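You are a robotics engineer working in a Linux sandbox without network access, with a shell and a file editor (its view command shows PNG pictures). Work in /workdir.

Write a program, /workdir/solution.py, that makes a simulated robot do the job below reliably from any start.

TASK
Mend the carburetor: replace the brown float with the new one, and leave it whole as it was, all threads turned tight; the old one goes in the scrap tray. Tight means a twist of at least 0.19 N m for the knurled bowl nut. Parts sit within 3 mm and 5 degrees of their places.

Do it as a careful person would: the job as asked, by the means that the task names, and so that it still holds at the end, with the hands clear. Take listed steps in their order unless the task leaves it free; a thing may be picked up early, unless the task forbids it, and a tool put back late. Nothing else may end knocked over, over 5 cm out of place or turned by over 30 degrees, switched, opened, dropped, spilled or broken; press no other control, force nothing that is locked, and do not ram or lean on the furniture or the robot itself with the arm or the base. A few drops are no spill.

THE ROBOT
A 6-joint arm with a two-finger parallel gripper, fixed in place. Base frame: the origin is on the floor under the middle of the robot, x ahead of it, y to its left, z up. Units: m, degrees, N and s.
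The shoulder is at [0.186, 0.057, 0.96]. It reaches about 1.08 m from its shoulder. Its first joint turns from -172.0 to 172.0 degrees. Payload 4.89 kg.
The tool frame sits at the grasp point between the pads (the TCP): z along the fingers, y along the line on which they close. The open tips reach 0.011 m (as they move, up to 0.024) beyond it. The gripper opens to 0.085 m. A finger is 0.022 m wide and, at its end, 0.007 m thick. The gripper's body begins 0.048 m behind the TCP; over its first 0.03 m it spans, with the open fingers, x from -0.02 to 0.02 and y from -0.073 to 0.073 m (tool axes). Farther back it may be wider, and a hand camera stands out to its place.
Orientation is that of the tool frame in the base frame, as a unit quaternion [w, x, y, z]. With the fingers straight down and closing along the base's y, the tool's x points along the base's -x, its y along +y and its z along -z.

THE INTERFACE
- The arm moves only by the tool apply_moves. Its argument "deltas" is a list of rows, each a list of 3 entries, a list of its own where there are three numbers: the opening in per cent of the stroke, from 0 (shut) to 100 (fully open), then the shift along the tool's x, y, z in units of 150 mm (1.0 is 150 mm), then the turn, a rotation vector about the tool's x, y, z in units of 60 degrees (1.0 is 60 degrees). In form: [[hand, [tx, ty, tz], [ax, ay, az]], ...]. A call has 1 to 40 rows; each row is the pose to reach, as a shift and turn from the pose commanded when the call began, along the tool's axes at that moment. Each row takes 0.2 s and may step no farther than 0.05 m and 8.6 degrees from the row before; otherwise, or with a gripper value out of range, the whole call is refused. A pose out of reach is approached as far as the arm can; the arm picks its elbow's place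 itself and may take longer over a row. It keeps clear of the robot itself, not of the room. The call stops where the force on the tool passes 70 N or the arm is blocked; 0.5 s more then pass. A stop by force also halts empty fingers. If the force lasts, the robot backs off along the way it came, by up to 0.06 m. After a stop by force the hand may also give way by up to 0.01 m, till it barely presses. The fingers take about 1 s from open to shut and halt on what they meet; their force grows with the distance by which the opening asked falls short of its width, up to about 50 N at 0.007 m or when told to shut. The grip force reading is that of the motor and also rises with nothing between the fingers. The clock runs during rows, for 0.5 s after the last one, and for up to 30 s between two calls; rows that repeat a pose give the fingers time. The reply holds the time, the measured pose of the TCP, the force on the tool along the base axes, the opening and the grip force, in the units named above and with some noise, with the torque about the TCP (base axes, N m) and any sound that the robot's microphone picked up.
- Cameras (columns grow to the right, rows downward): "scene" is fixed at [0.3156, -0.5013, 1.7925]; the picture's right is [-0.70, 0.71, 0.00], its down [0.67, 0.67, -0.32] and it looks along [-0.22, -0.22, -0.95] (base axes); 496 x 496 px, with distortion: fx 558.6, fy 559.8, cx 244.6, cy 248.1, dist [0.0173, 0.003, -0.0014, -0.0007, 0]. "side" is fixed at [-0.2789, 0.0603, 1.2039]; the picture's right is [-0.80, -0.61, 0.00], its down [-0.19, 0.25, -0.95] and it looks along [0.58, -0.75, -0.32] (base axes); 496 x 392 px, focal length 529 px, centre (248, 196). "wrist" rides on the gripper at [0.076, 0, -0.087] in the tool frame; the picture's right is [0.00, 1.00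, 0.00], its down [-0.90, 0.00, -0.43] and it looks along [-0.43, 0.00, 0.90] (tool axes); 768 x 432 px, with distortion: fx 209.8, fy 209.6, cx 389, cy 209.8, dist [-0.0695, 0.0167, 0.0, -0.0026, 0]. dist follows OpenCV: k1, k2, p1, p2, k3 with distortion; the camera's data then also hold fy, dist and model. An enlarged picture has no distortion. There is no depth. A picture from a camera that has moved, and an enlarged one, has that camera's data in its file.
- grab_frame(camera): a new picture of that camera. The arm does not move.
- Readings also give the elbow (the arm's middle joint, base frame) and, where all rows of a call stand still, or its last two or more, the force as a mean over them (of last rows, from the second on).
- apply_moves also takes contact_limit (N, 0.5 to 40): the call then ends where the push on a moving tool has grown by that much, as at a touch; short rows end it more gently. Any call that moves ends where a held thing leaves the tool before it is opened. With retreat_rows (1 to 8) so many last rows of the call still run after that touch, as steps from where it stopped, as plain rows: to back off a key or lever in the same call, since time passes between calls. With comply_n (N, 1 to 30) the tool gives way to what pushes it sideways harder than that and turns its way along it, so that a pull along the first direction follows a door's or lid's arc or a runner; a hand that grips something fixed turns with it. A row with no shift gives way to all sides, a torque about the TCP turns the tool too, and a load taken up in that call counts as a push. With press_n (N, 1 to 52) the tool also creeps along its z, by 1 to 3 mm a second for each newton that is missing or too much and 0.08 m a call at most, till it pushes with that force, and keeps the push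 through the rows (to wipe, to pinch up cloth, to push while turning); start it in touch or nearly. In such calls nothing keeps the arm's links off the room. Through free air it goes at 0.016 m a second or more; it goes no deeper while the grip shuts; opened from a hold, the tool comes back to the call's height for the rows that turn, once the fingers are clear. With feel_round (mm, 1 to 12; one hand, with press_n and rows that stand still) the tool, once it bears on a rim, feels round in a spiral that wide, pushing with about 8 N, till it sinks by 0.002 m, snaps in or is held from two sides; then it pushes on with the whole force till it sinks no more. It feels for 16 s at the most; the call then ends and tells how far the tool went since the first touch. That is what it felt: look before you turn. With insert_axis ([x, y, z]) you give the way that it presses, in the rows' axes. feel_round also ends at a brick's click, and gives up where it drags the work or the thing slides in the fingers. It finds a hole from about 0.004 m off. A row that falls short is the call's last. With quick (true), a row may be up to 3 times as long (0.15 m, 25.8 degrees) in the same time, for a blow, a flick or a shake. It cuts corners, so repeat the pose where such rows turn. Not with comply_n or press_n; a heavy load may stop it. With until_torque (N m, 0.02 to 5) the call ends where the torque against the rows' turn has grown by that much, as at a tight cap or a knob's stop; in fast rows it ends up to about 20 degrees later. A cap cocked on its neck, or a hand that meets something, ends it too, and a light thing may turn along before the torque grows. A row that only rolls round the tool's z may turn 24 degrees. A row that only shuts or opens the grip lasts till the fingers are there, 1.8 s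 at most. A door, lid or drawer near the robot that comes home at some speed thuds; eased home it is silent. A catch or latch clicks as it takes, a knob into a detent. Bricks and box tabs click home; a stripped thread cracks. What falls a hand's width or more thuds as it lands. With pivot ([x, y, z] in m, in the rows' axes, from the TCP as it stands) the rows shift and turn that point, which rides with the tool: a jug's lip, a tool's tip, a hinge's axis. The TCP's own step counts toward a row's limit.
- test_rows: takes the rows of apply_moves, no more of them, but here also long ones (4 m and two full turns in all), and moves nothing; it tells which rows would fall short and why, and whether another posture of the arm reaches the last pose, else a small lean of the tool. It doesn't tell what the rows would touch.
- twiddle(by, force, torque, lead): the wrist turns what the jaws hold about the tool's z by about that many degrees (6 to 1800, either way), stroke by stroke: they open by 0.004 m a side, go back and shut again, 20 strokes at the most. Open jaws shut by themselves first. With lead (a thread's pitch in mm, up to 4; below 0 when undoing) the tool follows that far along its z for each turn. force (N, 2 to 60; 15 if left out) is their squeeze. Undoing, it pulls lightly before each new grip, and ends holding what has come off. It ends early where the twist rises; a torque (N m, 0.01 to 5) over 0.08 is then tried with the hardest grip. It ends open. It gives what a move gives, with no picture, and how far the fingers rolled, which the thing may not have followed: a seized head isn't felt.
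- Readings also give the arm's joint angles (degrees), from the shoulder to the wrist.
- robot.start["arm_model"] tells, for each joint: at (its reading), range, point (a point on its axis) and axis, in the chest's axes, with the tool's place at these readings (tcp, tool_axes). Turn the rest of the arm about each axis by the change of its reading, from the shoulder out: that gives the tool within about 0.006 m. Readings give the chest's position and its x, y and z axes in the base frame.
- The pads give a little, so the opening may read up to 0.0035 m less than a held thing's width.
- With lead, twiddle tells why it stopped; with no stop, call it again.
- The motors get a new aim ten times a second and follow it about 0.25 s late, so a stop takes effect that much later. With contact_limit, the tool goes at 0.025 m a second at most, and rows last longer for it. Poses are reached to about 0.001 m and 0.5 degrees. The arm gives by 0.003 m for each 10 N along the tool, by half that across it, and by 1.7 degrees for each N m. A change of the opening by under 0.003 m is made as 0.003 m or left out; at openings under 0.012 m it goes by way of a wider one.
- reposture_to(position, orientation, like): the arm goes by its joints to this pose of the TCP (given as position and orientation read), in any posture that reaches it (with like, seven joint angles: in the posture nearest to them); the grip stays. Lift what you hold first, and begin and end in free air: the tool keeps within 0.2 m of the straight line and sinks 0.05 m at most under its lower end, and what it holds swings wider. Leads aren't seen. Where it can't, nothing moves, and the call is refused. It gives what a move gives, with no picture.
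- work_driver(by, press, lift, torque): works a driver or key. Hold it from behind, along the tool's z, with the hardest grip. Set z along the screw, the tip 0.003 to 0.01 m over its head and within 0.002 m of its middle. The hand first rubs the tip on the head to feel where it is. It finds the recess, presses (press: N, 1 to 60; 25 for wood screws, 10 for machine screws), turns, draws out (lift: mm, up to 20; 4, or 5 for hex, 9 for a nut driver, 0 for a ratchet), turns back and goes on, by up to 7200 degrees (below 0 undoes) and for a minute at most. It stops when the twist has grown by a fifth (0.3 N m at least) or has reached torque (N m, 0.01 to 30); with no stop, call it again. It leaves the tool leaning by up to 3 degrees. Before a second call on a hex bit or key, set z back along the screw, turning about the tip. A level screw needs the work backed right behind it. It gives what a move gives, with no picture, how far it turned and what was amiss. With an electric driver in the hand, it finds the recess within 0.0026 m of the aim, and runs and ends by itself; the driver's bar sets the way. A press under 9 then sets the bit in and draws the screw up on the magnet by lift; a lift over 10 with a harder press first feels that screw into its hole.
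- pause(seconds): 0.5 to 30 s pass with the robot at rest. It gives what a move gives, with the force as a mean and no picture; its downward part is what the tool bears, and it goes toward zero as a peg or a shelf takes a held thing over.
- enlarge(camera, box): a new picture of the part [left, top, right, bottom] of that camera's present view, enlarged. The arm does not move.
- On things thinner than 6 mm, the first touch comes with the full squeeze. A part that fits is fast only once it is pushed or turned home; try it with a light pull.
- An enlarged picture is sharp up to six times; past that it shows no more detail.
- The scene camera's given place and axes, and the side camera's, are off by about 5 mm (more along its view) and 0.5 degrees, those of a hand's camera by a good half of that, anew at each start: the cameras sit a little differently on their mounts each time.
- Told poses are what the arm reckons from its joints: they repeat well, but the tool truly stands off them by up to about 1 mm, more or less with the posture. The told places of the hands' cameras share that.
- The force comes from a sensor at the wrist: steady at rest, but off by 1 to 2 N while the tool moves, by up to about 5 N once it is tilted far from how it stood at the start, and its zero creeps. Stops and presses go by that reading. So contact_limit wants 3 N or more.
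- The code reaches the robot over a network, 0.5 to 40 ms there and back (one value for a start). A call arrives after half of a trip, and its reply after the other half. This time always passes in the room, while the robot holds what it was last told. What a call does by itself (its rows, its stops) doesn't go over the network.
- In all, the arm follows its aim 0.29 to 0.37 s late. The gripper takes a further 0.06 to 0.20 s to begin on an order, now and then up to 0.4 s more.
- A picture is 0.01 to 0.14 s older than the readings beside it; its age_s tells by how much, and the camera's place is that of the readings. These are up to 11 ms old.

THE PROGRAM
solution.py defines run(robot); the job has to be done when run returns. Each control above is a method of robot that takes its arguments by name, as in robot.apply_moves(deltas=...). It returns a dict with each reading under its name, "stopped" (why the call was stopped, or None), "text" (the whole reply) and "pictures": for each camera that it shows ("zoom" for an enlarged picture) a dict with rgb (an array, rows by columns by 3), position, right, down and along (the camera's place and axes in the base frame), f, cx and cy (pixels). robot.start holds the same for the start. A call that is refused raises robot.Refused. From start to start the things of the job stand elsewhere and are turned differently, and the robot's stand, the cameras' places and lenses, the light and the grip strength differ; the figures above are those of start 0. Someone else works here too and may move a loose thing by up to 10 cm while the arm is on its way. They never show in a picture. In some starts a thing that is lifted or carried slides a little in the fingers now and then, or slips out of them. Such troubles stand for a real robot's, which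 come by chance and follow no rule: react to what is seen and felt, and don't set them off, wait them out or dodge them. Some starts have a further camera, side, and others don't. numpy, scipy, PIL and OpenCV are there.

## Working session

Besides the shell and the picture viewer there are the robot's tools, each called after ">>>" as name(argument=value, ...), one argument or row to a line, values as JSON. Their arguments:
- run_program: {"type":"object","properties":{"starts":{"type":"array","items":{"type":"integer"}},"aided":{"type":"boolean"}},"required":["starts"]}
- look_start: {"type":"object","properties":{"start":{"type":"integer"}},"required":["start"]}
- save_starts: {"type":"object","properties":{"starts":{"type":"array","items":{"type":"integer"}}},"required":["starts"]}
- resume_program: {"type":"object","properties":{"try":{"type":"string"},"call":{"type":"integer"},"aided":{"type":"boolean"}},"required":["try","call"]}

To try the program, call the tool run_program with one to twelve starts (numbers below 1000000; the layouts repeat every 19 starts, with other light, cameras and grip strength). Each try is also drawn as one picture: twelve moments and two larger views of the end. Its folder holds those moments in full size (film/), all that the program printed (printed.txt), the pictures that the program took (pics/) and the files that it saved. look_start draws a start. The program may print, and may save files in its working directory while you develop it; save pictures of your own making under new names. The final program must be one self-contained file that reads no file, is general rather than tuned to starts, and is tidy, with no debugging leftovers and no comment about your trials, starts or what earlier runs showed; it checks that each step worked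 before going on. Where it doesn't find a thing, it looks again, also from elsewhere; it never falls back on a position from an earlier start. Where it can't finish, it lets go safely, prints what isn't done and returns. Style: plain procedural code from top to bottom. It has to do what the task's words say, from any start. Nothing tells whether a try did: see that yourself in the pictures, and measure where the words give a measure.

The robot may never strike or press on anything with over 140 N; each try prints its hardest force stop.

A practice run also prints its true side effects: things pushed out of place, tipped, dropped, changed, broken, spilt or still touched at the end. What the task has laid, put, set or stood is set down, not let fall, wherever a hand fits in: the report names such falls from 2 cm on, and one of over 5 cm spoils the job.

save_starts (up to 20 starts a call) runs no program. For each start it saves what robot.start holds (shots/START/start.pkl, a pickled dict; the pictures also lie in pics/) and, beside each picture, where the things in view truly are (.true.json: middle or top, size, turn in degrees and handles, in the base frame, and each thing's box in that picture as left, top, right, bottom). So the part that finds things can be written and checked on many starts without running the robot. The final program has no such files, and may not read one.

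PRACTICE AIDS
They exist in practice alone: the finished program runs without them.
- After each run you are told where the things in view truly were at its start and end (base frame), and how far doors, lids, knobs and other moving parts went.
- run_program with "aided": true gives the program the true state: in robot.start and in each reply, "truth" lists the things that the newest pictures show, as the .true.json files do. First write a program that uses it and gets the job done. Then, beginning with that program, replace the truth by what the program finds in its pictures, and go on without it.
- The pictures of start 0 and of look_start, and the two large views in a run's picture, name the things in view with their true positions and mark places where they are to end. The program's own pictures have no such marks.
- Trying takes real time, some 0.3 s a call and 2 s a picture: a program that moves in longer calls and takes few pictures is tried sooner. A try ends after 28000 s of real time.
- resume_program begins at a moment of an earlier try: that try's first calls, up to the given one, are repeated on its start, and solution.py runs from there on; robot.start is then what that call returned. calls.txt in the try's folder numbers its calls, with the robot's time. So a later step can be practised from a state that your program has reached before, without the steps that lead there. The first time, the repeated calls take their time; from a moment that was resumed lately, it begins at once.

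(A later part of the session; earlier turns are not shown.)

```bash
cd /workdir && sed -n 830,1260p dev/main.py
```

```text
    found = fit(part.shape, view, part.place, across, 0.012, part.axis)
    coloured = tilt_of(part.axis) > TIPPED or has_colour(view, part, found.foot)
    return found if coloured and accept(job, part, view, found) else None


def upright_grips(part):
    return hand_poses(part.place + UP * part.height / 2, np.array([0, 0, part.hold - part.height / 2]))


def turning_grips(part):
    """Grips on a tipped part by which it can be swung onto its foot or, if upside down, onto its side.

    The hand leans toward the part's top when it takes it and the other way when it sets it down, with
    the fingers just clear of the ground both times; `upward` is what then points up, in the tool frame.
    Grips that do not swing the part serve to take it where there is more room.
    """
    tilt, waist = tilt_of(part.axis), part.place + part.axis * part.waist
    due = tilt if tilt < 120 else tilt - 90
    ways = np.radians(range(0, 360, 15)) if tilt == 180 else [np.arctan2(part.axis[1], part.axis[0])]
    swings = [(share * swing, swing) for share in (0.4, 0.5, 0.6) for swing in (due, min(due, 80))] + [(0, 0), (20, 0)]
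    hull, hand = part.place + part.hull @ frame_of(part.axis).T, hand_points(2 * part.radius)
    for way, side, (lean, swing) in itertools.product(ways, (1, -1), swings):
        yaw = (np.degrees(way - bearing(waist)) + 90 * side + 270) % 360 - 180
        axes = tool_axes(waist, yaw, side * lean)
        upward = UP * np.cos(np.radians(swing)) + heading(way) * np.sin(np.radians(swing))
        place = waist - 0.012 * axes[:, 2]
        for up in (UP, upward):
            place = place + up * max((hull @ up).min() + MM - ((place + hand @ axes.T) @ up).min(), 0)
        shallow = max((waist - place) @ axes[:, 2] - 0.018, 0)
        camera_dip = max((lean if side > 0 else swing - lean) - 38, 0)
        awkward = 0.02 * abs(yaw) + 0.3 * camera_dip + 0.1 * (due - swing) + 8 * (due - swing > 30)
        if abs(yaw) < 150:
            yield SimpleNamespace(place=place, axes=axes, upward=upward @ axes, point=waist, cost=shallow + awkward * MM)


def end_grips(part):
    """Grips across the ends of a part that lies on its side, which serve to take it where there is more room."""
    middle = part.place + part.axis * part.height / 2
    for side, lean in itertools.product((90, 270), LEANS):
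        yaw = (np.degrees(np.arctan2(part.axis[1], part.axis[0]) - bearing(middle)) + side) % 360 - 180
        axes = tool_axes(middle, yaw, lean)
        if abs(yaw) < 150 and abs(part.axis[2]) < 0.25:
            yield SimpleNamespace(place=middle - (part.radius + 0.004) * axes[:, 2], axes=axes, upward=UP @ axes,
                                  point=middle, cost=(19 + 0.02 * abs(yaw) + 0.1 * abs(lean)) * MM)


def is_likely(job, view, part, found):
    """Whether a fit is the part: it must be the closer if it is tipped, or if the colour also shows round about."""
    middle = found.foot + found.axis * part.height / 2
    halo = middle + circle(48) @ view['axes'] * (np.hypot(part.radius, part.height / 2) + 0.004)
    blends_in = not on_stud(job, middle) and sample(colour_mask(view, part.colour), project(view, halo)).mean() > 0.15
    least = 0.45 + 0.08 * (abs(found.axis[2]) < 1) + 0.15 * blends_in
    return found.quality > least and has_colour(view, part, found.foot, found.axis)


def inspect(job, part, ground):
    """Go over a point of the ground and tell whether the part lies there; if it lies aside, go over it again."""
    for _ in range(3):
        part.place, part.axis = ground, UP
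        if not hover(job, upright_grips(part), part.opening, without=part):
            return False
        note_bench(job, look(job, 'wrist'))
        view = look_at_part(job, part, ground, UP, 0.012)
        found = fit_any_way(view, part, ground)
        if not is_likely(job, view, part, found) or not accept(job, part, view, found):
            return False
        ground, guess = ground_under(part), ground
        if apart(ground, guess) < 0.01:
            break
    return True


def find(job, part):
    """Find the part: where it was last, else on the stud or wherever a view shows something like it."""
    last, tried = None if part.place is None else ground_under(part), []
    rise(job)
    move(job, opening=part.opening)
    if last is not None and inspect(job, part, last):
        return
    for count, view in enumerate(search_views(job, job.deck if last is None else last)):
        for guess in spot_part(job, view, part, count < 4, last) + [job.deck + UP * part.seat] * (last is not None):
            if all(apart(guess, other) > 0.005 for other in tried):
                tried.append(guess)
                if inspect(job, part, guess):
                    return
    raise Stuck(f'the {part.name} was not found')


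def twiddle(job, **how):
    """Turn the nut stroke by stroke; returns the robot's report."""
    reply = job.robot.twiddle(**how)
    note(job, reply)
    trust_readings(job)
    job.opening, job.nut.place = job.gap, at_level(job.deck, job.place[2] - job.nut.hold)
    return reply['text']


def fingers_round_nut(job):
    """Measure how high the nut is on the stud, and bring the open fingers square round it."""
    move(job, at_level(job.deck, job.aim_place[2]), tool_axes(job.deck), job.nut.opening)
    if not measure(job, job.nut, 0.005) or not on_stud(job, job.nut.place):
        raise Stuck('the bowl nut is not on the stud')
    move(job, job.nut.place + UP * job.nut.hold, touch=6)


def unscrew(job):
    """Turn the nut, which lies between the open fingers, off the stud; it ends in the grip."""
    for _ in range(8):
        if 'come off' in twiddle(job, by=-720, lead=-1, force=30, torque=1):
            return
        fingers_round_nut(job)
    raise Stuck('the bowl nut does not come off')


def grip(job, part, pose):
    """Lower the hand round the part, which it is over, and shut it; tell whether the part is held."""
    seen, upright = part.place, tilt_of(part.axis) < TIPPED
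    tips_on_ground = upright and part.height < 0.006 and not on_stud(job, seen)
    lower(job, pose.place - UP * 0.004 * tips_on_ground)
    if job.place[2] > pose.place[2] + 0.006 or not measure(job, part, 0.005) or apart(part.place, seen) > 0.003:
        return False
    screwed = upright and part is job.nut and on_stud(job, seen)
    if screwed:
        unscrew(job)
    move(job, opening=0.78 * part.height if abs(part.axis @ pose.axes[:, 1]) > 0.7 else part.squeeze)
    found = job.opening + 0.0015 < job.gap < 2 * part.radius + 0.003 and measure(job, part, 0.006)
    if not found:
        move(job, opening=part.opening)
        return False
    job.held = SimpleNamespace(part=part, offset=(part.place - job.place) @ job.axes, axis=part.axis @ job.axes,
                               seen=(found.foot - job.place) @ job.axes, upward=UP @ job.axes if upright else pose.upward)
    return not screwed or rise(job) and move(job, axes=tool_axes(job.deck))


def take(job, part):
    """Grip the part where it has just been measured, shunning grips that have failed; tell whether it is held."""
    poses = [*upright_grips(part)] if tilt_of(part.axis) < TIPPED else [*turning_grips(part), *end_grips(part)]
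    for pose, failed in itertools.product(poses, part.failed_grips):
        pose.cost += 0.006 * (np.linalg.norm(pose.axes - failed.axes) < 0.5 and apart(pose.point, failed.point) < 0.01)
    pose = hover(job, poses, part.opening, without=part)
    if pose and not grip(job, part, pose):
        part.failed_grips.append(pose)
    return bool(job.held)


def lose(job):
    """Note that the held part has slipped out, and let it come to rest."""
    if job.held:
        part, job.held = job.held.part, None
        print(f'The {part.name} slipped out of the fingers.')
        over_stud = apart(job.place, job.deck) < 0.015
        part.place, part.axis = job.deck + UP * part.seat if over_stud else at_level(job.place, job.bench), UP
        job.robot.pause(seconds=2)


def check_hold(job):
    """Measure how the held part lies in the fingers now; tell whether it is still there."""
    held = job.held
    if not held:
        return False
    part, foot, axis = held.part, job.place + job.axes @ held.seen, job.axes @ held.axis
    if job.gap < job.opening + 0.0015:
        lose(job)
        return False
    found = fit(part.shape, look_at_part(job, part, foot, axis, 0.008), foot, 0.007, 0.008, axis)
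    slide = (found.foot - foot) @ job.axes
    sight = unit(held.seen - job.lenses['wrist']['origin'])
    if found.quality > 0.4 and np.linalg.norm(np.cross(slide, sight)) > 0.5 * MM:
        held.offset, held.seen = held.offset + slide, held.seen + slide
    return True


# ---------------------------------------------------------------- setting a part down

def carry(job, places, gap):
    """Bring the held part over one of these places, the earlier the better, the way up that it is to lie.

    Returns the hand's pose, with the point at which the part's foot is to be, or None where that failed.
    """
    held, poses = job.held, []
    if not held:
        return None
    lean, tilt = lean_of(held.upward), np.degrees(np.arccos(np.clip(held.axis @ held.upward, -1, 1)))
    sideways = tilt > 45 or abs(lean) > 33
    for rank, place in enumerate(places):
        for pose in hand_poses(place + UP * foot_height(held.part, tilt), held.offset, [lean], 90 * sideways):
            pose.cost += 0.002 * rank
            poses.append(pose)
    pose = hover(job, poses, gap)
    return pose if check_hold(job) else None


def set_down(job, foot, axes, gap, tolerance):
    """Lower the held part onto a place, and let go if it has come to rest at that height; tell if so."""
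    held = job.held
    place = foot - axes @ held.offset
    if apart(place, job.aim_place) > 0.4 * MM:
        move(job, at_level(place, job.aim_place[2]))
    if not job.held or lower(job, place - UP * 0.008) or not job.held:
        return False
    if job.place[2] > place[2] + tolerance and not check_hold(job):
        return False
    if job.place[2] + axes[2] @ held.offset > foot[2] + tolerance:
        return False
    held.part.place, held.part.axis, job.held = foot, axes @ held.axis, None
    move(job, opening=gap)
    return True


def parking_places(job):
    """Bare places on the bench, the roomiest and handiest first."""
    points = map_points(job, 0)
    room = cv2.distanceTransform(np.uint8(bench_heights(job) == 0) & cv2.dilate(job.bare, disc(CELL)), cv2.DIST_L2, 5)
    merit = np.minimum(room * CELL, 0.065) - 0.1 * abs(apart(points, job.deck) - 0.12)
    merit[apart(points, SWING_AXIS) > apart(job.deck, SWING_AXIS) - 0.02] -= 0.03
    return itertools.islice(best_places(job, merit, 0.02, 0.05), 12)


def park(job):
    """Set the held part on a bare place of the bench; tell whether that worked."""
    part = job.held.part
    for _ in range(6):
        pose = carry(job, parking_places(job), part.opening)
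        if pose:
            done = set_down(job, pose.point, pose.axes, part.opening, 0.005)
            job.bare[apart(map_points(job, 0), pose.point) < part.radius] = 0
            if done:
                return True
    return False


def find_tray(job):
    """Find the tray, and measure it from right above."""
    for view in search_views(job, job.tray.place if job.tray else job.deck):
        job.tray = spot_tray(job, view)
        if job.tray and apart(job.tray.place, job.place) > 0.03:
            hover(job, hand_poses(job.tray.place, np.zeros(3)), job.gap)
            view = look(job, 'wrist')
            note_bench(job, view)
            job.tray = spot_tray(job, view)
        if job.tray:
            return
    raise Stuck('the scrap tray was not found')


def scrap(job):
    """Set the held part in the scrap tray; tell whether that worked."""
    gap = 2 * job.held.part.radius + 0.007
    pose = carry(job, [job.tray.place], gap)
    return bool(pose) and set_down(job, pose.point, pose.axes, gap, 0.005)


def thread_on(job):
    """Lower the held part over the stud onto its seat, trying round about where it catches; tell if that worked."""
    part = job.held.part
    pose = carry(job, [job.deck + UP * part.seat], part.opening)
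    if not pose:
        return False
    for attempt, nudge in enumerate([0, 0, 0.8, 0.8, 0.8, 1.3, 1.3, 1.3, 1.3, 1.8, 1.8, 1.8, 1.8, 1.8]):
        if set_down(job, pose.point + nudge * MM * heading(2.4 * attempt), pose.axes, part.opening, 0.003):
            return True
        trust_readings(job, 1.0 if attempt == 0 else 0.0)
        if not job.held or not move(job, job.aim_place + UP * 0.004, pose.axes):
            break
    return False


# ---------------------------------------------------------------- the steps of the job

def is_parked(job, part):
    return not on_stud(job, part.place) and part.place[2] < job.bench + 0.02


def is_scrapped(job, part):
    find_tray(job)
    return in_tray(job, part.place, 0.015) and part.place[2] < job.bench + TRAY_FLOOR + 0.003


def is_seated(job, part):
    return on_stud(job, part.place) and part.place[2] < job.deck[2] + part.seat + 0.0025


def transfer(job, part, put, is_there):
    """Take a part and put it somewhere, until a look shows that it has been set down there.

    A part that lies tipped, or that could not be put there, is first set down on the bench.
    """
    was_put = False
    for _ in range(16):
        find(job, part)
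        upright = tilt_of(part.axis) < TIPPED
        if upright and is_there(job, part) and (was_put or put is park):
            return
        was_put = take(job, part) and upright and put(job)
        if job.held and not park(job) and job.held:
            raise Stuck(f'there is no room to set the {part.name} down')
    raise Stuck(f'the {part.name} did not get to its place')


def screw_on(job):
    """Run the nut down its thread until it bears on the washer."""
    fingers_round_nut(job)
    for _ in range(14):
        resisted = 'rose' in twiddle(job, by=540, lead=1, force=20, torque=0.25)
        fingers_round_nut(job)
        if resisted and job.nut.place[2] < job.deck[2] + NUT_HOME + 0.002:
            return
        if resisted:
            twiddle(job, by=-270, lead=-1, force=30, torque=1)
            fingers_round_nut(job)
    raise Stuck('the bowl nut does not run down its thread')


def tighten(job):
    """Turn the nut on in small steps with the hardest grip until the wrist feels the twist aimed at."""
    greatest = 0.0
    for _ in range(3):
        move(job, axes=tool_axes(job.deck, 30))
        untwisted = np.mean([job.robot.pause(seconds=0.5)['moment'][2] for _ in range(4)])
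        move(job, opening=0)
        for _ in range(25):
            move(job, axes=turn(-UP * np.radians(2)) @ job.aim_axes)
            greatest = max(greatest, job.twist - untwisted)
            if greatest > AIMED_TWIST:
                break
        move(job, opening=job.nut.opening)
        if greatest > AIMED_TWIST:
            return
    if greatest < TIGHT + 0.03:
        raise Stuck(f'the bowl nut took a twist of only {greatest:.2f} N m')


def withdraw(job):
    """Set down what is still held, and take the open hand away from the work."""
    if job.held and not park(job) and job.held:
        lower(job, at_level(job.aim_place, job.bench))
    move(job, opening=max(job.opening, job.gap + 0.008) if job.gap < 0.07 else STROKE)
    job.held = None
    if job.deck is not None:
        next(wrist_views(job, job.deck), None)


def begin(robot):
    job = SimpleNamespace(robot=robot, held=None, deck=None, bench=None, tray=None, bench_tint={},
                          mount_error=np.zeros(6), bare=np.zeros((CELLS, CELLS), np.uint8),
                          carburetor=make_carburetor(), opening=STROKE)
    note(job, robot.start)
    job.aim_place, job.aim_axes = job.place, job.axes
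    job.lenses = {camera: make_view(robot.start['pictures'][camera]) for camera in ('scene', 'wrist')}
    wrist = job.lenses['wrist']
    wrist.update(origin=(wrist['origin'] - job.place) @ job.axes, axes=wrist['axes'] @ job.axes)
    return job


def run(robot):
    job = begin(robot)
    nut, washer, bowl, old_float, new_float = make_parts()
    job.nut = nut
    left = ['open the carburetor', 'scrap the brown float', 'fit the new float', 'close the carburetor',
            'tighten the bowl nut']
    try:
        first = survey(job)
        job.tray = spot_tray(job, first)
        new_float.place = next(iter(spot_part(job, first, new_float, clearly=True)), None)
        for part in (nut, washer, bowl, old_float):
            part.place = job.deck + UP * (NUT_HOME if part is nut else part.seat)

        for part in (nut, washer, bowl):
            transfer(job, part, park, is_parked)
        left.pop(0)
        transfer(job, old_float, scrap, is_scrapped)
        left.pop(0)
        transfer(job, new_float, thread_on, is_seated)
        left.pop(0)
        for part in (bowl, washer, nut):
            transfer(job, part, thread_on, is_seated)
        screw_on(job)
        left.pop(0)
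        tighten(job)
        print('The carburetor is mended.')
    except (Stuck, robot.Refused) as trouble:
        print(f'Stopped: {trouble}. Not done: {", ".join(left)}.')
    withdraw(job)
```

```bash
cd /workdir && cat dev/wrap.py; echo ------; cat dev/h3.py; echo -----; cat dev/lg.py; echo ----; cat dev/off2.py | head -60; echo ----; cat dev/off4.py; echo ---; cat dev/off5.py; cat dev/ed.py
```

```text
# ================================================================ practice logging
import pickle, time as _time, traceback, builtins
np.set_printoptions(precision=4, suppress=True, linewidth=200)
LOG, OUT, TRUE, KEY = [], [], {}, []
NAMES = {'bowl nut': 'knurled bowl nut', 'sealing washer': 'red sealing washer'}
CTX = {'job': None, 'n': 0, 'clock': 0, 'stack': []}
def say(*a):
    OUT.append(f"[{CTX['n']} {CTX['clock']}] " + '  ' * len(CTX['stack']) + ' '.join(str(x) for x in a))
def key(*a):
    say('KEY', *a); KEY.append(f"{CTX['n']}: " + ' '.join(str(x) for x in a))
def print(*a):
    key(*a)
class Spy:
    def __init__(self, robot):
        self.r = robot; self.start = robot.start; self.Refused = robot.Refused
        self.keep(robot.start)
    def keep(self, r):
        for t in r.get('truth') or []:
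            if 'centre' in t: TRUE[t['name']] = dict(t, n=CTX['n'])
    def __getattr__(self, name):
        def call(**kw):
            r = getattr(self.r, name)(**kw)
            CTX['n'] += 1; CTX['clock'] = r.get('clock', CTX['clock']); self.keep(r)
            job = CTX['job']
            if name in ('grab_frame', 'enlarge'):
                pic = list(r['pictures'].values())[0]
                LOG.append(dict(tag=f"{CTX['n']} " + '/'.join(CTX['stack'][-2:]), cam=kw['camera'], meta={k: v for k, v in pic.items() if k != 'rgb'}, p=job.place.copy(), R=job.axes.copy(), gap=job.gap, truth=r.get('truth'), err=job.mount_error.copy(), png=cv2.imencode('.png', pic['rgb'][:, :, ::-1])[1].tobytes()))
                say(name, kw['camera'], 'pic', len(LOG) - 1)
            elif name == 'test_rows':
                CTX['tests'] = CTX.get('tests', 0) + 1
                say(name, r['text'][:150])
            else:
                skip = ('chest', 'elbow', 'joints allow', 'clock', 'orientation', 'joint angles')
                say(name, {k: v for k, v in kw.items() if k != 'deltas'}, len(kw.get('deltas', [])), '; '.join(l[:150] for l in r['text'].split('\n') if not l.startswith(skip)))
                for l in r['text'].split('\n'):
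                    if 'out of reach' in l or 'blocked' in l or 'hear' in l or 'sound' in l or 'passed' in l: key(name, l[:110])
            return r
        return call
def true_mid(part):
    t = TRUE.get(NAMES.get(part.name, part.name))
    return t and (np.array(t['centre']), t['tilt'], t['n'])
def mm(v): return (np.array(v) * 1000).round(1).tolist()
def traced(name, after=None):
    f = globals()[name]
    def g(*a, **k):
        label = name + ''.join(' ' + x.name for x in a if hasattr(x, 'name'))
        say('>', label); CTX['stack'].append(label)
        try: r = f(*a, **k)
        finally: CTX['stack'].pop()
        say('<', label, r if isinstance(r, (bool, np.bool_)) else '', after(r, *a) if after else '')
        return r
    globals()[name] = g
def _accept(r, job, part, view, found):
    t = true_mid(part); fresh = t and t[2] == CTX['n']
    s = f"q {found.quality:.2f} tilt {tilt_of(found.axis):.0f} head {np.degrees(np.arctan2(found.axis[1], found.axis[0])):.0f} true {t and (mm(t[0]), t[1], fresh)}"
    mid = found.foot + found.axis * part.height / 2
    if not r:
        if fresh and apart(t[0], mid) < 0.015: key('MISSED', part.name, '/'.join(CTX['stack'][-1:]), s)
        return s + f' at {mm(mid)}'
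    mid = part.place + part.axis * part.height / 2
    tt = t and (t[1] if part.name in ('bowl nut', 'float bowl') else min(t[1], 180 - t[1]))
    if not fresh or np.linalg.norm(mid - t[0]) > 0.003 or abs(tt - tilt_of(part.axis)) > 7: key('measure off', part.name, t and mm(mid - t[0]), s)
    return s + f" place {mm(part.place)} free-place {mm(found.foot - part.place)} ERR {t and mm(mid - t[0])}"
def _hold(r, job):
    if not job.held: return ''
    h = job.held; t = true_mid(h.part); axis = job.axes @ h.axis
    tt = t and (t[1] if h.part.name in ('bowl nut', 'float bowl') else min(t[1], 180 - t[1]))
    if t and abs(tt - tilt_of(axis)) > 3: key('held tilt', h.part.name, t[1], 'believed %.0f' % tilt_of(axis))
    return f"{h.part.name} q {CTX['q']:.2f} offset {mm(h.offset)} HELDERR {t and (mm(job.place + job.axes @ h.offset + axis * h.part.height / 2 - t[0]), t[1])}"
def _hover(r, job, *a):
    if not r: key('no hover'); return ''
    lean = lambda v: round(np.degrees(np.arctan2(-v[0], -v[2])))
    y = r.axes[:, 1]
    return f"lean {lean(UP @ r.axes)} then {lean(r.upward)} yaw {(np.degrees(np.arctan2(y[1], y[0]) - bearing(r.point)) + 90) % 360 - 180:.0f} cost {r.cost * 1000:.1f} point {mm(r.point)}"
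def _deck(r, job, *a):
    t = TRUE.get('knurled bowl nut') or TRUE.get('float bowl')
    return f"deck {job.deck is not None and mm(job.deck)} DECKERR {t and job.deck is not None and mm(job.deck - at_level(t['centre'], 0.808))} mount {mm(job.mount_error)}"
def _tray(r, job):
    t = TRUE.get('scrap tray')
    return f"TRAYERR {t and mm(job.tray.place - t['centre'])[:2]}"
def _down(r, job, foot, *a):
    if not r: key('not down', job.held and job.held.part.name, 'high', job.held and mm(job.place + job.axes @ job.held.offset - foot), job.force)
    return ''
def _take(r, job, part):
    if not r: key('not taken', part.name, job.gap)
    return _hold(r, job)
_fit = fit
def fit(*a, **k):
    r = _fit(*a, **k); CTX['q'] = r.quality
    if 'inspect' not in ''.join(CTX['stack'][-1:]): say('fit q %.2f' % r.quality, mm(r.foot))
    return r
_begin = begin
def begin(robot):
    CTX['job'] = _begin(robot)
    return CTX['job']
for _n, _f in dict(accept=_accept, hover=_hover, measure=None, inspect=None, check_hold=_hold, take=_take, find_carburetor=_deck, approach_carburetor=_deck, calibrate=_deck, find_tray=_tray, set_down=_down,
                   transfer=None, find=None, park=None, scrap=None, thread_on=None, screw_on=None, tighten=None, withdraw=None, unscrew=None).items():
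    traced(_n, _f)
_run = run
def run(robot):
    t0 = _time.time()
    try:
        _run(Spy(robot))
    except Exception:
        key(traceback.format_exc()[-900:])
    finally:
        pickle.dump(LOG, open('log.pkl', 'wb')); open('out.txt', 'w').write('\n'.join(OUT) + '\n')
        builtins.print('\n'.join(k[:260] if 'Trace' not in k and 'File' not in k else k for k in KEY[-16:]))
        builtins.print('calls', CTX['n'], 'tests', CTX.get('tests'), 'pics', len(LOG), 'clock', CTX['clock'], 'real', round(_time.time() - t0), 'cpu', round(_time.process_time()), 'nut yaw', TRUE.get('knurled bowl nut', {}).get('yaw'))
------


# ================================================================ practice harness: let go during carries
RNG = {}
_follow, _transfer = follow, transfer
def transfer(job, part, put, is_there):
    RNG.setdefault('rng', np.random.default_rng(int(abs(job.deck[0]) * 1e7)))
    RNG['due'] = RNG['rng'].choice(['lift', 'way', 'way', 'way'])
    n = CTX['n']; RNG['what'] = None
    _transfer(job, part, put, is_there)
    if RNG['what']: key('recovered', part.name, 'in', CTX['n'] - n, 'calls')
def follow(job, poses, touch=None):
    rng = RNG.get('rng'); far = apart(poses[-1][0], job.aim_place) > 0.03; up = poses[-1][0][2] - job.aim_place[2] > 0.02
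    if not job.held or touch or not RNG.get('due') or not (far or up and RNG['due'] == 'lift'):
        return _follow(job, poses, touch)
    RNG['due'] = None; part = job.held.part; squeeze = job.opening
    changes, rows = changes_along(job, poses), []
    for start, end in zip(changes, changes[1:]):
        count = max(np.linalg.norm((end - start)[:3]) / 0.035, np.linalg.norm((end - start)[3:]) / 8)
        rows += [make_row(job, change) for change in np.linspace(start, end, int(min(count, 38)) + 2)[1:]]
    k = int(rng.integers(0, len(rows))) if far else len(rows) - 1
    rows = (rows + rows[-1:] * 3)[:k + 3][:40]
    for row in rows[k:]: row[0] = 100 * (job.gap + 0.006) / STROKE
    note(job, job.robot.apply_moves(deltas=rows)); trust_readings(job)
    at = mm(job.place - job.deck)
    lose(job)
    if 'truth' in job.robot.start:
        look(job, 'scene'); look(job, 'wrist')
        t = TRUE[NAMES.get(part.name, part.name)]
        key('dropped', part.name, 'row', k, 'from', at, 'to', mm(np.array(t['centre']) - job.deck), 'tilt', t['tilt'], 'fresh', t['n'] >= CTX['n'] - 1)
    RNG['what'] = part.name
    return False
-----
import pickle, cv2, numpy as np, sys
np.set_printoptions(precision=4, suppress=True, linewidth=200)
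def log(run):
    L = pickle.load(open(f'/workdir/runs/{run}/log.pkl','rb'))
    return L
def pic(e):
    p = dict(e['meta']); p['rgb'] = cv2.imdecode(np.frombuffer(e['png'],np.uint8),1)[:,:,::-1].copy()
    for k in ('position','right','down','along','dist'):
        if k in p: p[k]=np.array(p[k],float)
    return p
def sheet(items, out, cols, size):
    ims=[]
    for im,lab in items:
        im=np.ascontiguousarray(im[:,:,::-1]); h,w=im.shape[:2]; s=size/w
        im=cv2.resize(im,(size,round(h*s)),interpolation=cv2.INTER_AREA if s<1 else cv2.INTER_CUBIC)
        cv2.putText(im,lab,(3,14),0,0.45,(0,255,255),1); ims.append(im)
    rows=[]
    for i in range(0,len(ims),cols):
        r=ims[i:i+cols]; H=max(x.shape[0] for x in r)
        c=np.zeros((H,size*cols,3),np.uint8)
        for j,x in enumerate(r): c[:x.shape[0],j*size:(j+1)*size]=x
        rows.append(c)
    cv2.imwrite(out,np.vstack(rows))
if __name__=='__main__':
    import re
    items=[]
    for run in sys.argv[4:]:
        for i,e in enumerate(log(run)):
            if re.search(sys.argv[3], e['tag']): items.append((pic(e)['rgb'], f"{run} {i} {e['tag']} {e['gap']}"))
    sheet(items,'/tmp/m1.png',int(sys.argv[1]),int(sys.argv[2])); print(len(items))
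----
import sys, time; sys.path.insert(0,'/workdir/dev')
from lg import log, pic, sheet
from main import *
np.set_printoptions(precision=3, suppress=True, linewidth=200)
def view_of(e):
    job=SimpleNamespace(mount_error=e['err'],gap=e['gap'],place=e['p'],axes=e['R'],bench_tint={})
    return read_picture(job,'wrist',pic(e))
def draw(view,shape,f):
    im=view['rgb'].copy(); pts,_=visible_rims(shape,view,f.foot,f.axis)
    for x,y in project(view,f.foot+pts): cv2.circle(im,(int(round(x)),int(round(y))),1,(255,255,0),-1)
    return im
if __name__=='__main__':
    nut=make_parts()[0]
    shape=make_shape([NUT],NUT,[NUT[1:3],NUT[3:5]])
    items=[]
    for run,ids in (('017_start10',(70,71,77,78,79)),('017_start15',(79,82))):
        L=log(run)
        for i in ids:
            e=L[i]; v=view_of(e); t=[t for t in e['truth'] if t['name']=='knurled bowl nut'][0]
            c=np.array(t['centre'])+[0.002,-0.002,0]; res=[]; t0=time.time()
            for tilt in (0,180,50,90):
                for a in (range(0,360,30) if tilt%180 else [0]):
                    ax=np.cos(np.radians(tilt))*UP+np.sin(np.radians(tilt))*heading(np.radians(a))
                    foot=c-ax*0.0075; foot[2]=0.7405-(nut.hull@frame_of(ax)[2]).min()
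                    f=fit(shape,v,foot,0.008,0.008,ax,10 if tilt%180 else 0)
                    res.append((f.quality,f.hits,tilt,a,f,1000*(f.foot[2]+(nut.hull@frame_of(f.axis)[2]).min()-0.74)))
            res.sort(key=lambda r:-r[0])
            print(run,i,t['tilt'],t.get('yaw'),'%.1fs'%(time.time()-t0))
            for r in res[:5]: print('   q %.2f hits %.0f tilt %d a %d'%r[:4], r[4].axis, 'dz %.1f'%r[5])
            items.append((draw(v,shape,res[0][4]),f'{run} {i}'))
    sheet(items,'/tmp/m1.png',2,768)
----
import sys, time, glob; sys.path.insert(0,'/workdir/dev')
from lg import log, pic, sheet
import main
from main import *
from off2 import view_of, draw
nut,washer,bowl,old,new=parts=make_parts()
NAMES={'bowl nut':'knurled bowl nut','sealing washer':'red sealing washer'}
FITS=[]
_fit=main.fit
def spy(*a,**k):
    r=_fit(*a,**k); FITS.append(r); return r
main.fit=spy
for run in sys.argv[2:]:
    for i,e in enumerate(log(run)):
        if 'dist' in e['meta'] or e['cam']!='wrist': continue
        if not ('tipped' in e['tag'] or 'find' in e['tag']) or not e['truth']: continue
        ps=[p for p in parts if e['tag'].endswith(p.name)]
        if not ps or sys.argv[1] not in ps[0].name: continue
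        part=ps[0]; ts=[t for t in e['truth'] if t['name']==NAMES.get(part.name,part.name)]
        if not ts: continue
        t=ts[0]; c=np.array(t['centre']); v=view_of(e); px=project(v,c)
        if not (100<px[0]<668 and 60<px[1]<372): continue
        ground=at_level(c+[0.003,-0.002,0],0.7405 if c[2]<0.78 else c[2]-part.height/2)
        FITS.clear(); t0=time.time(); f=fit_any_way(v,part,ground)
        oth=[g for g in FITS if (abs(g.axis@f.axis) if part in (old,new) else g.axis@f.axis)<0.95]
        g=max(oth,key=lambda g:g.quality) if oth else f
        tt=t['tilt'] if part in (nut,bowl) or t['tilt']<170 else 0
        print('  ' if abs(tilt_of(f.axis)-tt)<5 and np.linalg.norm(f.foot+f.axis*part.height/2-c)<0.006 else 'XX',run,i,part.name,'z %.3f'%c[2],t['tilt'],'-> %.0f q %.2f'%(tilt_of(f.axis),f.quality),has_colour(v,part,f.foot,f.axis),((f.foot+f.axis*part.height/2-c)*1000).round(1),'| next %.0f q %.2f  %.1fs'%(tilt_of(g.axis),g.quality,time.time()-t0))
---
import sys, time; sys.path.insert(0,'/workdir/dev')
from lg import log
import main
from main import *
from off2 import view_of
nut,washer,bowl,old,new=parts=make_parts()
NAMES={'bowl nut':'knurled bowl nut','sealing washer':'red sealing washer'}
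FITS=[]
_fit=main.fit
def spy(shape,view,foot,a,d,axis=UP):
    r=_fit(shape,view,foot,a,d,axis); FITS.append((foot,axis,r)); return r
main.fit=spy
ims=[]
for spec in sys.argv[1:]:
    run,i=spec.split(':'); e=log(run)[int(i)]
    part=[p for p in parts if e['tag'].endswith(p.name)][0]; t=[t for t in e['truth'] if t['name']==NAMES.get(part.name,part.name)][0]
    c=np.array(t['centre']); v=view_of(e)
    ground=at_level(c+[0.003,-0.002,0],0.7405 if c[2]<0.78 else c[2]-part.height/2)
    FITS.clear(); f=fit_any_way(v,part,ground)
    print(spec,{k:t[k] for k in t if k not in('box','name')})
    for foot,axis,r in FITS:
        if 30<tilt_of(axis)<120: print('   start t%.0f h%.0f'%(tilt_of(axis),np.degrees(np.arctan2(axis[1],axis[0]))),((foot+axis*part.height/2-c)*1000).round(1),'-> t%.0f h%.0f q %.2f'%(tilt_of(r.axis),np.degrees(np.arctan2(r.axis[1],r.axis[0])),r.quality),((r.foot+r.axis*part.height/2-c)*1000).round(1))
    im=v['rgb'].copy(); pts,_=visible_rims(part.shape,v,f.foot,f.axis)
    for p in project(v,f.foot+pts): cv2.circle(im,tuple(np.int32(p)),1,(255,255,0),-1)
    m=np.uint8(colour_mask(v,part.colour)*255)
    ims.append(np.hstack([im,np.dstack([m]*3)]))
cv2.imwrite('/tmp/m1.png',np.vstack(ims)[...,::-1])
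import re
def load(): return open('/workdir/dev/main.py').read()
def save(s): open('/workdir/dev/main.py','w').write(s)
def sub(old,new):
    s=load(); assert s.count(old)==1,(s.count(old),old); save(s.replace(old,new))
def func(name,new):
    s=load(); m=re.search(r'^def %s\(.*?(?=^(def |# ---|class )|\Z)'%name,s,re.S|re.M); assert m,name
    save(s[:m.start()]+(new.strip('\n')+'\n\n\n' if new.strip() else '')+s[m.end():])
```

```bash
cd /workdir && grep -n "" runs/022_start10/out.txt | sed -n 1,200p | cut -c1-260 | sed -n 60,170p
```

```text
60:[33 36.4]       fit q 0.96 [875.0, -120.1, 848.2]
61:[33 36.4]       > accept bowl nut
62:[33 36.4]       < accept bowl nut True q 0.96 tilt 0 head 0 true ([875.0, -120.0, 854.0], 0, True) place [875.0, -120.5, 848.2] free-place [0.1, 0.4, -0.0] ERR [-0.0, -0.5, 1.7]
63:[33 36.4]     < measure bowl nut  
64:[33 36.4]     > unscrew
65:[34 104.2]       twiddle {'by': -720, 'lead': -1, 'force': 30, 'torque': 1} 0 position: [0.8758, -0.1202, 0.8789]; wrist_force: [0.2, 0.0, 0.6]; mean force: [0.26, 0.0, 0.7]; moment: [0.01, 0.02, 0.01]; finger_gap: 0.0372; gripper_force: 0.1; fingers rolled
66:[35 105.2]       apply_moves {} 2 position: [0.8747, -0.1208, 0.8788]; wrist_force: [0.2, -0.2, 0.4]; moment: [0.04, 0.02, 0.01]; finger_gap: 0.0405; gripper_force: 0.1
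67:[35 105.2]       > measure bowl nut
68:[36 105.2]         enlarge wrist pic 15
69:[36 105.2]         fit q 0.95 [874.9, -120.4, 850.1]
70:[36 105.2]         > accept bowl nut
71:[36 105.2]         < accept bowl nut True q 0.95 tilt 0 head 0 true ([875.0, -120.0, 856.0], 0, True) place [875.0, -120.5, 850.0] free-place [-0.1, 0.1, 0.1] ERR [-0.0, -0.5, 1.5]
72:[36 105.2]       < measure bowl nut  
73:[37 106.6]       apply_moves {'contact_limit': 6} 2 position: [0.8747, -0.1209, 0.8787]; wrist_force: [0.2, -0.2, 0.6]; moment: [0.03, 0.02, 0.01]; finger_gap: 0.0405; gripper_force: 0.1
74:[38 175.1]       twiddle {'by': -720, 'lead': -1, 'force': 30, 'torque': 1} 0 position: [0.8757, -0.1202, 0.88]; wrist_force: [-0.2, 0.2, 0.6]; mean force: [-0.2, 0.12, 0.56]; moment: [-0.02, -0.03, 0.0]; finger_gap: 0.0372; gripper_force: 0.1; fingers roll
75:[39 176.1]       apply_moves {} 2 position: [0.875, -0.1209, 0.8799]; wrist_force: [0.0, 0.4, 0.5]; moment: [-0.04, 0.0, 0.01]; finger_gap: 0.0405; gripper_force: 0.0
76:[39 176.1]       > measure bowl nut
77:[40 176.1]         enlarge wrist pic 16
78:[40 176.1]         fit q 0.96 [874.8, -120.3, 852.2]
79:[40 176.1]         > accept bowl nut
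80:[40 176.1]         < accept bowl nut True q 0.96 tilt 0 head 0 true ([875.0, -120.0, 858.0], 0, True) place [875.0, -120.5, 851.9] free-place [-0.1, 0.2, 0.2] ERR [-0.0, -0.5, 1.4]
81:[40 176.1]       < measure bowl nut  
82:[41 177.4]       apply_moves {'contact_limit': 6} 2 position: [0.875, -0.121, 0.8799]; wrist_force: [0.1, 0.3, 0.6]; moment: [-0.03, 0.01, 0.0]; finger_gap: 0.0405; gripper_force: 0.1
83:[42 242.6]       twiddle {'by': -720, 'lead': -1, 'force': 30, 'torque': 1} 0 position: [0.8756, -0.1201, 0.8872]; wrist_force: [0.5, 0.1, 0.8]; moment: [0.0, 0.07, 0.01]; finger_gap: 0.024; gripper_force: 40.6; fingers rolled: -720.0; strokes: 6; stopped: 
84:[42 242.6]     < unscrew  
85:[43 243.7]     apply_moves {} 2 position: [0.8756, -0.12, 0.8871]; wrist_force: [0.3, 0.2, 0.8]; mean force: [0.32, 0.11, 0.8]; moment: [-0.03, 0.05, 0.0]; finger_gap: 0.024; gripper_force: 21.6
86:[43 243.7]     > measure bowl nut
87:[44 243.7]       enlarge wrist pic 17
88:[44 243.7]       fit q 0.99 [875.1, -120.3, 858.9]
89:[44 243.7]       > accept bowl nut
90:[44 243.7]       < accept bowl nut True q 0.99 tilt 0 head 0 true ([875.0, -120.0, 865.0], 0, True) place [875.0, -120.5, 859.1] free-place [0.1, 0.2, -0.2] ERR [-0.0, -0.5, 1.6]
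91:[44 243.7]     < measure bowl nut  
92:[45 245.1]     apply_moves {} 2 position: [0.8754, -0.12, 0.9003]; wrist_force: [0.3, 0.2, 0.6]; moment: [-0.02, 0.02, 0.0]; finger_gap: 0.0201; gripper_force: 0.1; stopped in row 2: the held thing left the tool; the commanded pose is now the measured one
93:[45 245.1]     KEY The bowl nut slipped out of the fingers.
94:[46 247.6]     pause {'seconds': 2} 0 position: [0.8754, -0.12, 0.9003]; wrist_force: [0.4, 0.2, 0.6]; mean force: [0.3, 0.09, 0.68]; moment: [-0.03, 0.04, 0.0]; finger_gap: 0.0201; gripper_force: 0.2
95:[46 247.6]   KEY not taken bowl nut 0.0201
96:[46 247.6]   < take bowl nut False 
97:[46 247.6]   > find bowl nut
98:[47 248.6]     apply_moves {} 2 position: [0.8753, -0.1199, 0.9107]; wrist_force: [-0.1, 0.3, 0.2]; moment: [-0.05, -0.01, 0.0]; finger_gap: 0.0201; gripper_force: 0.0
99:[48 250.1]     apply_moves {} 2 position: [0.8753, -0.1199, 0.9107]; wrist_force: [0.1, 0.3, 0.3]; mean force: [0.04, 0.33, 0.31]; moment: [-0.04, 0.01, -0.01]; finger_gap: 0.0399; gripper_force: 0.1
100:[48 250.1]     > inspect bowl nut
101:[48 250.1]       > hover
102:[49 250.1]         test_rows every row is in reach
103:[50 251.2]         apply_moves {} 2 position: [0.8753, -0.1201, 0.9106]; wrist_force: [-0.1, 0.6, 0.7]; moment: [-0.07, -0.03, 0.01]; finger_gap: 0.0399; gripper_force: 0.1
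104:[50 251.2]       < hover  lean 0 then 0 yaw 0 cost 0.0 point [875.0, -120.5, 861.6]
105:[51 251.2]       grab_frame wrist pic 18
106:[52 251.2]       enlarge wrist pic 19
107:[52 251.2]       > accept bowl nut
108:[52 251.2]       < accept bowl nut True q 0.90 tilt 0 head 0 true ([875.0, -120.0, 860.0], 0, True) place [875.0, -120.5, 853.8] free-place [-0.0, 0.0, 0.1] ERR [-0.0, -0.5, 1.3]
109:[52 251.2]     < inspect bowl nut True 
110:[52 251.2]   < find bowl nut  
111:[52 251.2]   > take bowl nut
112:[52 251.2]     > hover
113:[53 251.2]       test_rows every row is in reach
114:[54 253.7]       apply_moves {} 5 position: [0.8749, -0.1204, 0.9111]; wrist_force: [0.3, 0.2, 0.5]; moment: [-0.02, 0.05, 0.0]; finger_gap: 0.0399; gripper_force: 0.0
115:[54 253.7]     < hover  lean 0 then 0 yaw -30 cost 0.6 point [875.0, -120.5, 861.3]
116:[55 256.7]     apply_moves {'contact_limit': 4} 12 position: [0.8748, -0.1203, 0.8819]; wrist_force: [-0.1, 0.2, 1.4]; moment: [-0.03, -0.02, 0.01]; finger_gap: 0.0399; gripper_force: 0.0
117:[55 256.7]     > measure bowl nut
118:[56 256.7]       enlarge wrist pic 20
119:[56 256.7]       fit q 0.96 [875.0, -120.3, 854.1]
120:[56 256.7]       > accept bowl nut
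121:[56 256.7]       < accept bowl nut True q 0.96 tilt 0 head 0 true ([875.0, -120.0, 860.0], 0, True) place [875.0, -120.5, 854.0] free-place [0.0, 0.1, 0.1] ERR [-0.0, -0.5, 1.5]
122:[56 256.7]     < measure bowl nut  
123:[56 256.7]     > unscrew
124:[57 321.8]       twiddle {'by': -720, 'lead': -1, 'force': 30, 'torque': 1} 0 position: [0.8755, -0.1205, 0.883]; wrist_force: [0.2, 0.9, 1.0]; mean force: [0.3, 0.82, 0.98]; moment: [-0.12, 0.02, 0.02]; finger_gap: 0.0369; gripper_force: 0.1; fingers roll
125:[58 324.7]       apply_moves {} 11 position: [0.8755, -0.1204, 0.883]; wrist_force: [0.1, 0.4, 0.9]; moment: [-0.05, 0.0, 0.0]; finger_gap: 0.0396; gripper_force: 0.1
126:[58 324.7]       > measure bowl nut
127:[59 324.7]         enlarge wrist pic 21
128:[59 324.7]         fit q 0.97 [874.9, -120.4, 854.1]
129:[59 324.7]         > accept bowl nut
130:[59 324.7]         < accept bowl nut True q 0.97 tilt 0 head 0 true ([875.0, -120.0, 860.0], 0, True) place [875.0, -120.5, 853.9] free-place [-0.1, 0.0, 0.2] ERR [-0.0, -0.5, 1.4]
131:[59 324.7]       < measure bowl nut  
132:[60 326.0]       apply_moves {'contact_limit': 6} 2 position: [0.8745, -0.1214, 0.8822]; wrist_force: [0.1, 0.4, 0.8]; moment: [-0.06, 0.0, 0.0]; finger_gap: 0.0396; gripper_force: 0.1
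133:[61 407.2]       twiddle {'by': -720, 'lead': -1, 'force': 30, 'torque': 1} 0 position: [0.8752, -0.1209, 0.8835]; wrist_force: [0.0, 0.1, 0.8]; mean force: [-0.05, 0.22, 0.74]; moment: [-0.01, -0.01, 0.01]; finger_gap: 0.0369; gripper_force: 0.0; fingers 
134:[62 410.0]       apply_moves {} 11 position: [0.8751, -0.1206, 0.8835]; wrist_force: [-0.1, 0.3, 1.0]; moment: [-0.03, -0.02, 0.01]; finger_gap: 0.0396; gripper_force: 0.0
135:[62 410.0]       > measure bowl nut
136:[63 410.0]         enlarge wrist pic 22
137:[63 410.0]         fit q 0.98 [875.0, -120.3, 854.3]
138:[63 410.0]         > accept bowl nut
139:[63 410.0]         < accept bowl nut True q 0.98 tilt 0 head 0 true ([875.0, -120.0, 860.0], 0, True) place [875.0, -120.5, 854.3] free-place [-0.0, 0.2, 0.1] ERR [-0.0, -0.5, 1.8]
140:[63 410.0]       < measure bowl nut  
141:[64 411.3]       apply_moves {'contact_limit': 6} 2 position: [0.8751, -0.1207, 0.8822]; wrist_force: [-0.2, 0.5, 1.1]; moment: [-0.08, -0.04, 0.01]; finger_gap: 0.0396; gripper_force: 0.0
142:[65 487.1]       twiddle {'by': -720, 'lead': -1, 'force': 30, 'torque': 1} 0 position: [0.8754, -0.1204, 0.8839]; wrist_force: [-0.6, 0.7, 0.5]; mean force: [-0.56, 0.78, 0.42]; moment: [-0.11, -0.11, 0.02]; finger_gap: 0.0363; gripper_force: 0.0; fingers
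143:[66 488.1]       apply_moves {} 2 position: [0.8753, -0.1202, 0.8839]; wrist_force: [-0.2, 0.4, 0.8]; moment: [-0.06, -0.04, 0.01]; finger_gap: 0.0405; gripper_force: 0.0
144:[66 488.1]       > measure bowl nut
145:[67 488.1]         enlarge wrist pic 23
146:[67 488.1]         fit q 0.97 [874.8, -120.2, 854.1]
147:[67 488.1]         > accept bowl nut
148:[67 488.1]         < accept bowl nut True q 0.97 tilt 0 head 0 true ([875.0, -120.0, 860.0], 0, True) place [875.0, -120.5, 853.8] free-place [-0.2, 0.3, 0.3] ERR [-0.0, -0.5, 1.3]
149:[67 488.1]       < measure bowl nut  
150:[68 489.4]       apply_moves {'contact_limit': 6} 2 position: [0.8746, -0.1207, 0.8818]; wrist_force: [-0.1, 0.6, 1.0]; moment: [-0.08, -0.04, 0.01]; finger_gap: 0.0405; gripper_force: 0.1
151:[69 552.8]       twiddle {'by': -720, 'lead': -1, 'force': 30, 'torque': 1} 0 position: [0.8755, -0.1204, 0.8825]; wrist_force: [-0.1, 0.4, 0.5]; mean force: [-0.05, 0.43, 0.52]; moment: [-0.06, -0.02, 0.0]; finger_gap: 0.0369; gripper_force: 0.1; fingers 
152:[70 555.6]       apply_moves {} 11 position: [0.8752, -0.1203, 0.8823]; wrist_force: [-0.2, 0.5, 0.9]; moment: [-0.05, -0.06, 0.02]; finger_gap: 0.0396; gripper_force: 0.1
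153:[70 555.6]       > measure bowl nut
154:[71 555.6]         enlarge wrist pic 24
155:[71 555.6]         fit q 0.98 [874.7, -120.2, 854.3]
156:[71 555.6]         > accept bowl nut
157:[71 555.6]         < accept bowl nut True q 0.98 tilt 0 head 0 true ([875.0, -120.0, 860.0], 0, True) place [875.0, -120.5, 853.9] free-place [-0.2, 0.2, 0.4] ERR [-0.0, -0.5, 1.4]
158:[71 555.6]       < measure bowl nut  
159:[72 556.9]       apply_moves {'contact_limit': 6} 2 position: [0.8752, -0.1204, 0.8823]; wrist_force: [0.0, 0.3, 0.6]; moment: [-0.03, -0.01, 0.02]; finger_gap: 0.0396; gripper_force: 0.0
160:[73 598.8]       twiddle {'by': -720, 'lead': -1, 'force': 30, 'torque': 1} 0 position: [0.8753, -0.1195, 0.8891]; wrist_force: [-0.1, -0.1, -0.1]; moment: [0.03, -0.03, 0.0]; finger_gap: 0.0249; gripper_force: 40.3; fingers rolled: -500.0; strokes: 4; sto
161:[73 598.8]     < unscrew  
162:[74 599.8]     apply_moves {} 2 position: [0.8753, -0.1195, 0.8891]; wrist_force: [-0.2, -0.2, -0.3]; mean force: [-0.2, -0.04, -0.13]; moment: [0.04, -0.05, -0.01]; finger_gap: 0.0249; gripper_force: 22.1
163:[74 599.8]     > measure bowl nut
164:[75 599.8]       enlarge wrist pic 25
165:[75 599.8]       fit q 0.91 [875.3, -119.8, 860.6]
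166:[75 599.8]       > accept bowl nut
167:[75 599.8]       < accept bowl nut True q 0.91 tilt 0 head 0 true ([875.0, -119.0, 867.0], 1, True) place [875.0, -120.5, 861.0] free-place [0.4, 0.7, -0.4] ERR [-0.0, -1.5, 1.5]
168:[75 599.8]     < measure bowl nut  
169:[76 601.1]     apply_moves {} 2 position: [0.8752, -0.1195, 0.8998]; wrist_force: [-0.5, 0.0, 0.1]; moment: [0.01, -0.08, 0.0]; finger_gap: 0.0249; gripper_force: 21.6
170:[77 605.5]     apply_moves {} 19 position: [0.8747, -0.1197, 0.9]; wrist_force: [-0.2, 0.3, 0.1]; moment: [-0.02, -0.04, 0.0]; finger_gap: 0.0249; gripper_force: 21.2
```

```bash
cd /workdir && grep -n "twiddle" runs/022_start10/out.txt | sed 's/position.*gripper_force//' | cut -c1-500; ls runs/022_start10; grep -h "twiddle {'by': -720" runs/02[12]_*/out.txt | sed 's/.*fingers rolled/fingers rolled/' | sort | uniq -c | sort -rn | cut -c1-300
```

```text
65:[34 104.2]       twiddle {'by': -720, 'lead': -1, 'force': 30, 'torque': 1} 0 : 0.1; fingers rolled: -720.0; strokes: 6
74:[38 175.1]       twiddle {'by': -720, 'lead': -1, 'force': 30, 'torque': 1} 0 : 0.1; fingers rolled: -720.0; strokes: 6
83:[42 242.6]       twiddle {'by': -720, 'lead': -1, 'force': 30, 'torque': 1} 0 : 40.6; fingers rolled: -720.0; strokes: 6; stopped: it has come off its thread and is still held
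124:[57 321.8]       twiddle {'by': -720, 'lead': -1, 'force': 30, 'torque': 1} 0 : 0.1; fingers rolled: -428.0; strokes: 7; stopped: it turns too hard, or the strokes slip, at about 0.53 N m
133:[61 407.2]       twiddle {'by': -720, 'lead': -1, 'force': 30, 'torque': 1} 0 : 0.0; fingers rolled: -578.0; strokes: 8; stopped: it turns too hard, or the strokes slip, at about 0.52 N m
142:[65 487.1]       twiddle {'by': -720, 'lead': -1, 'force': 30, 'torque': 1} 0 : 0.0; fingers rolled: -720.0; strokes: 6
151:[69 552.8]       twiddle {'by': -720, 'lead': -1, 'force': 30, 'torque': 1} 0 : 0.1; fingers rolled: -398.0; strokes: 7; stopped: it turns too hard, or the strokes slip, at about 0.54 N m
160:[73 598.8]       twiddle {'by': -720, 'lead': -1, 'force': 30, 'torque': 1} 0 : 40.3; fingers rolled: -500.0; strokes: 4; stopped: it has come off its thread and is still held
calls.txt
film
film.png
log.pkl
out.txt
pics
printed.txt
solution.py
     54 fingers rolled: -720.0; strokes: 6
     15 fingers rolled: -140.0; strokes: 2; stopped: it has come off its thread and is still held
      3 fingers rolled: -720.0; strokes: 6; stopped: it has come off its thread and is still held
      2 fingers rolled: -500.0; strokes: 4; stopped: it has come off its thread and is still held
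      1 fingers rolled: -578.0; strokes: 8; stopped: it turns too hard, or the strokes slip, at about 0.52 N m
      1 fingers rolled: -428.0; strokes: 7; stopped: it turns too hard, or the strokes slip, at about 0.53 N m
      1 fingers rolled: -398.0; strokes: 7; stopped: it turns too hard, or the strokes slip, at about 0.54 N m
```

```bash
cd /workdir && grep -h "twiddle {'by': 540" runs/02[12]_*/out.txt | sed 's/.*fingers rolled/fingers rolled/' | sort | uniq -c | sort -rn | cut -c1-300; for d in runs/02[12]_*; do echo -n "$d "; grep -c "twiddle" $d/out.txt; done | tr '\n' ' '
```

```text
     28 fingers rolled: 540.0; strokes: 5
      3 fingers rolled: 1.0; strokes: 2; stopped: the twist at the wrist rose to the torque asked for
      2 fingers rolled: 0.0; strokes: 2; stopped: the twist at the wrist rose to the torque asked for
      1 fingers rolled: 9.0; strokes: 2; stopped: the twist at the wrist rose to the torque asked for
      1 fingers rolled: 8.0; strokes: 2; stopped: the twist at the wrist rose to the torque asked for
runs/021_start0 3 runs/021_start11 9 runs/021_start2 9 runs/021_start4 4 runs/021_start5 4 runs/021_start7 9 runs/022_start1 4 runs/022_start10 8 runs/022_start12 9 runs/022_start13 9 runs/022_start14 6 runs/022_start15 4 runs/022_start16 4 runs/022_start17 4 runs/022_start3 9 runs/022_start6 4 runs/022_start8 4 runs/022_start9 9 
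```

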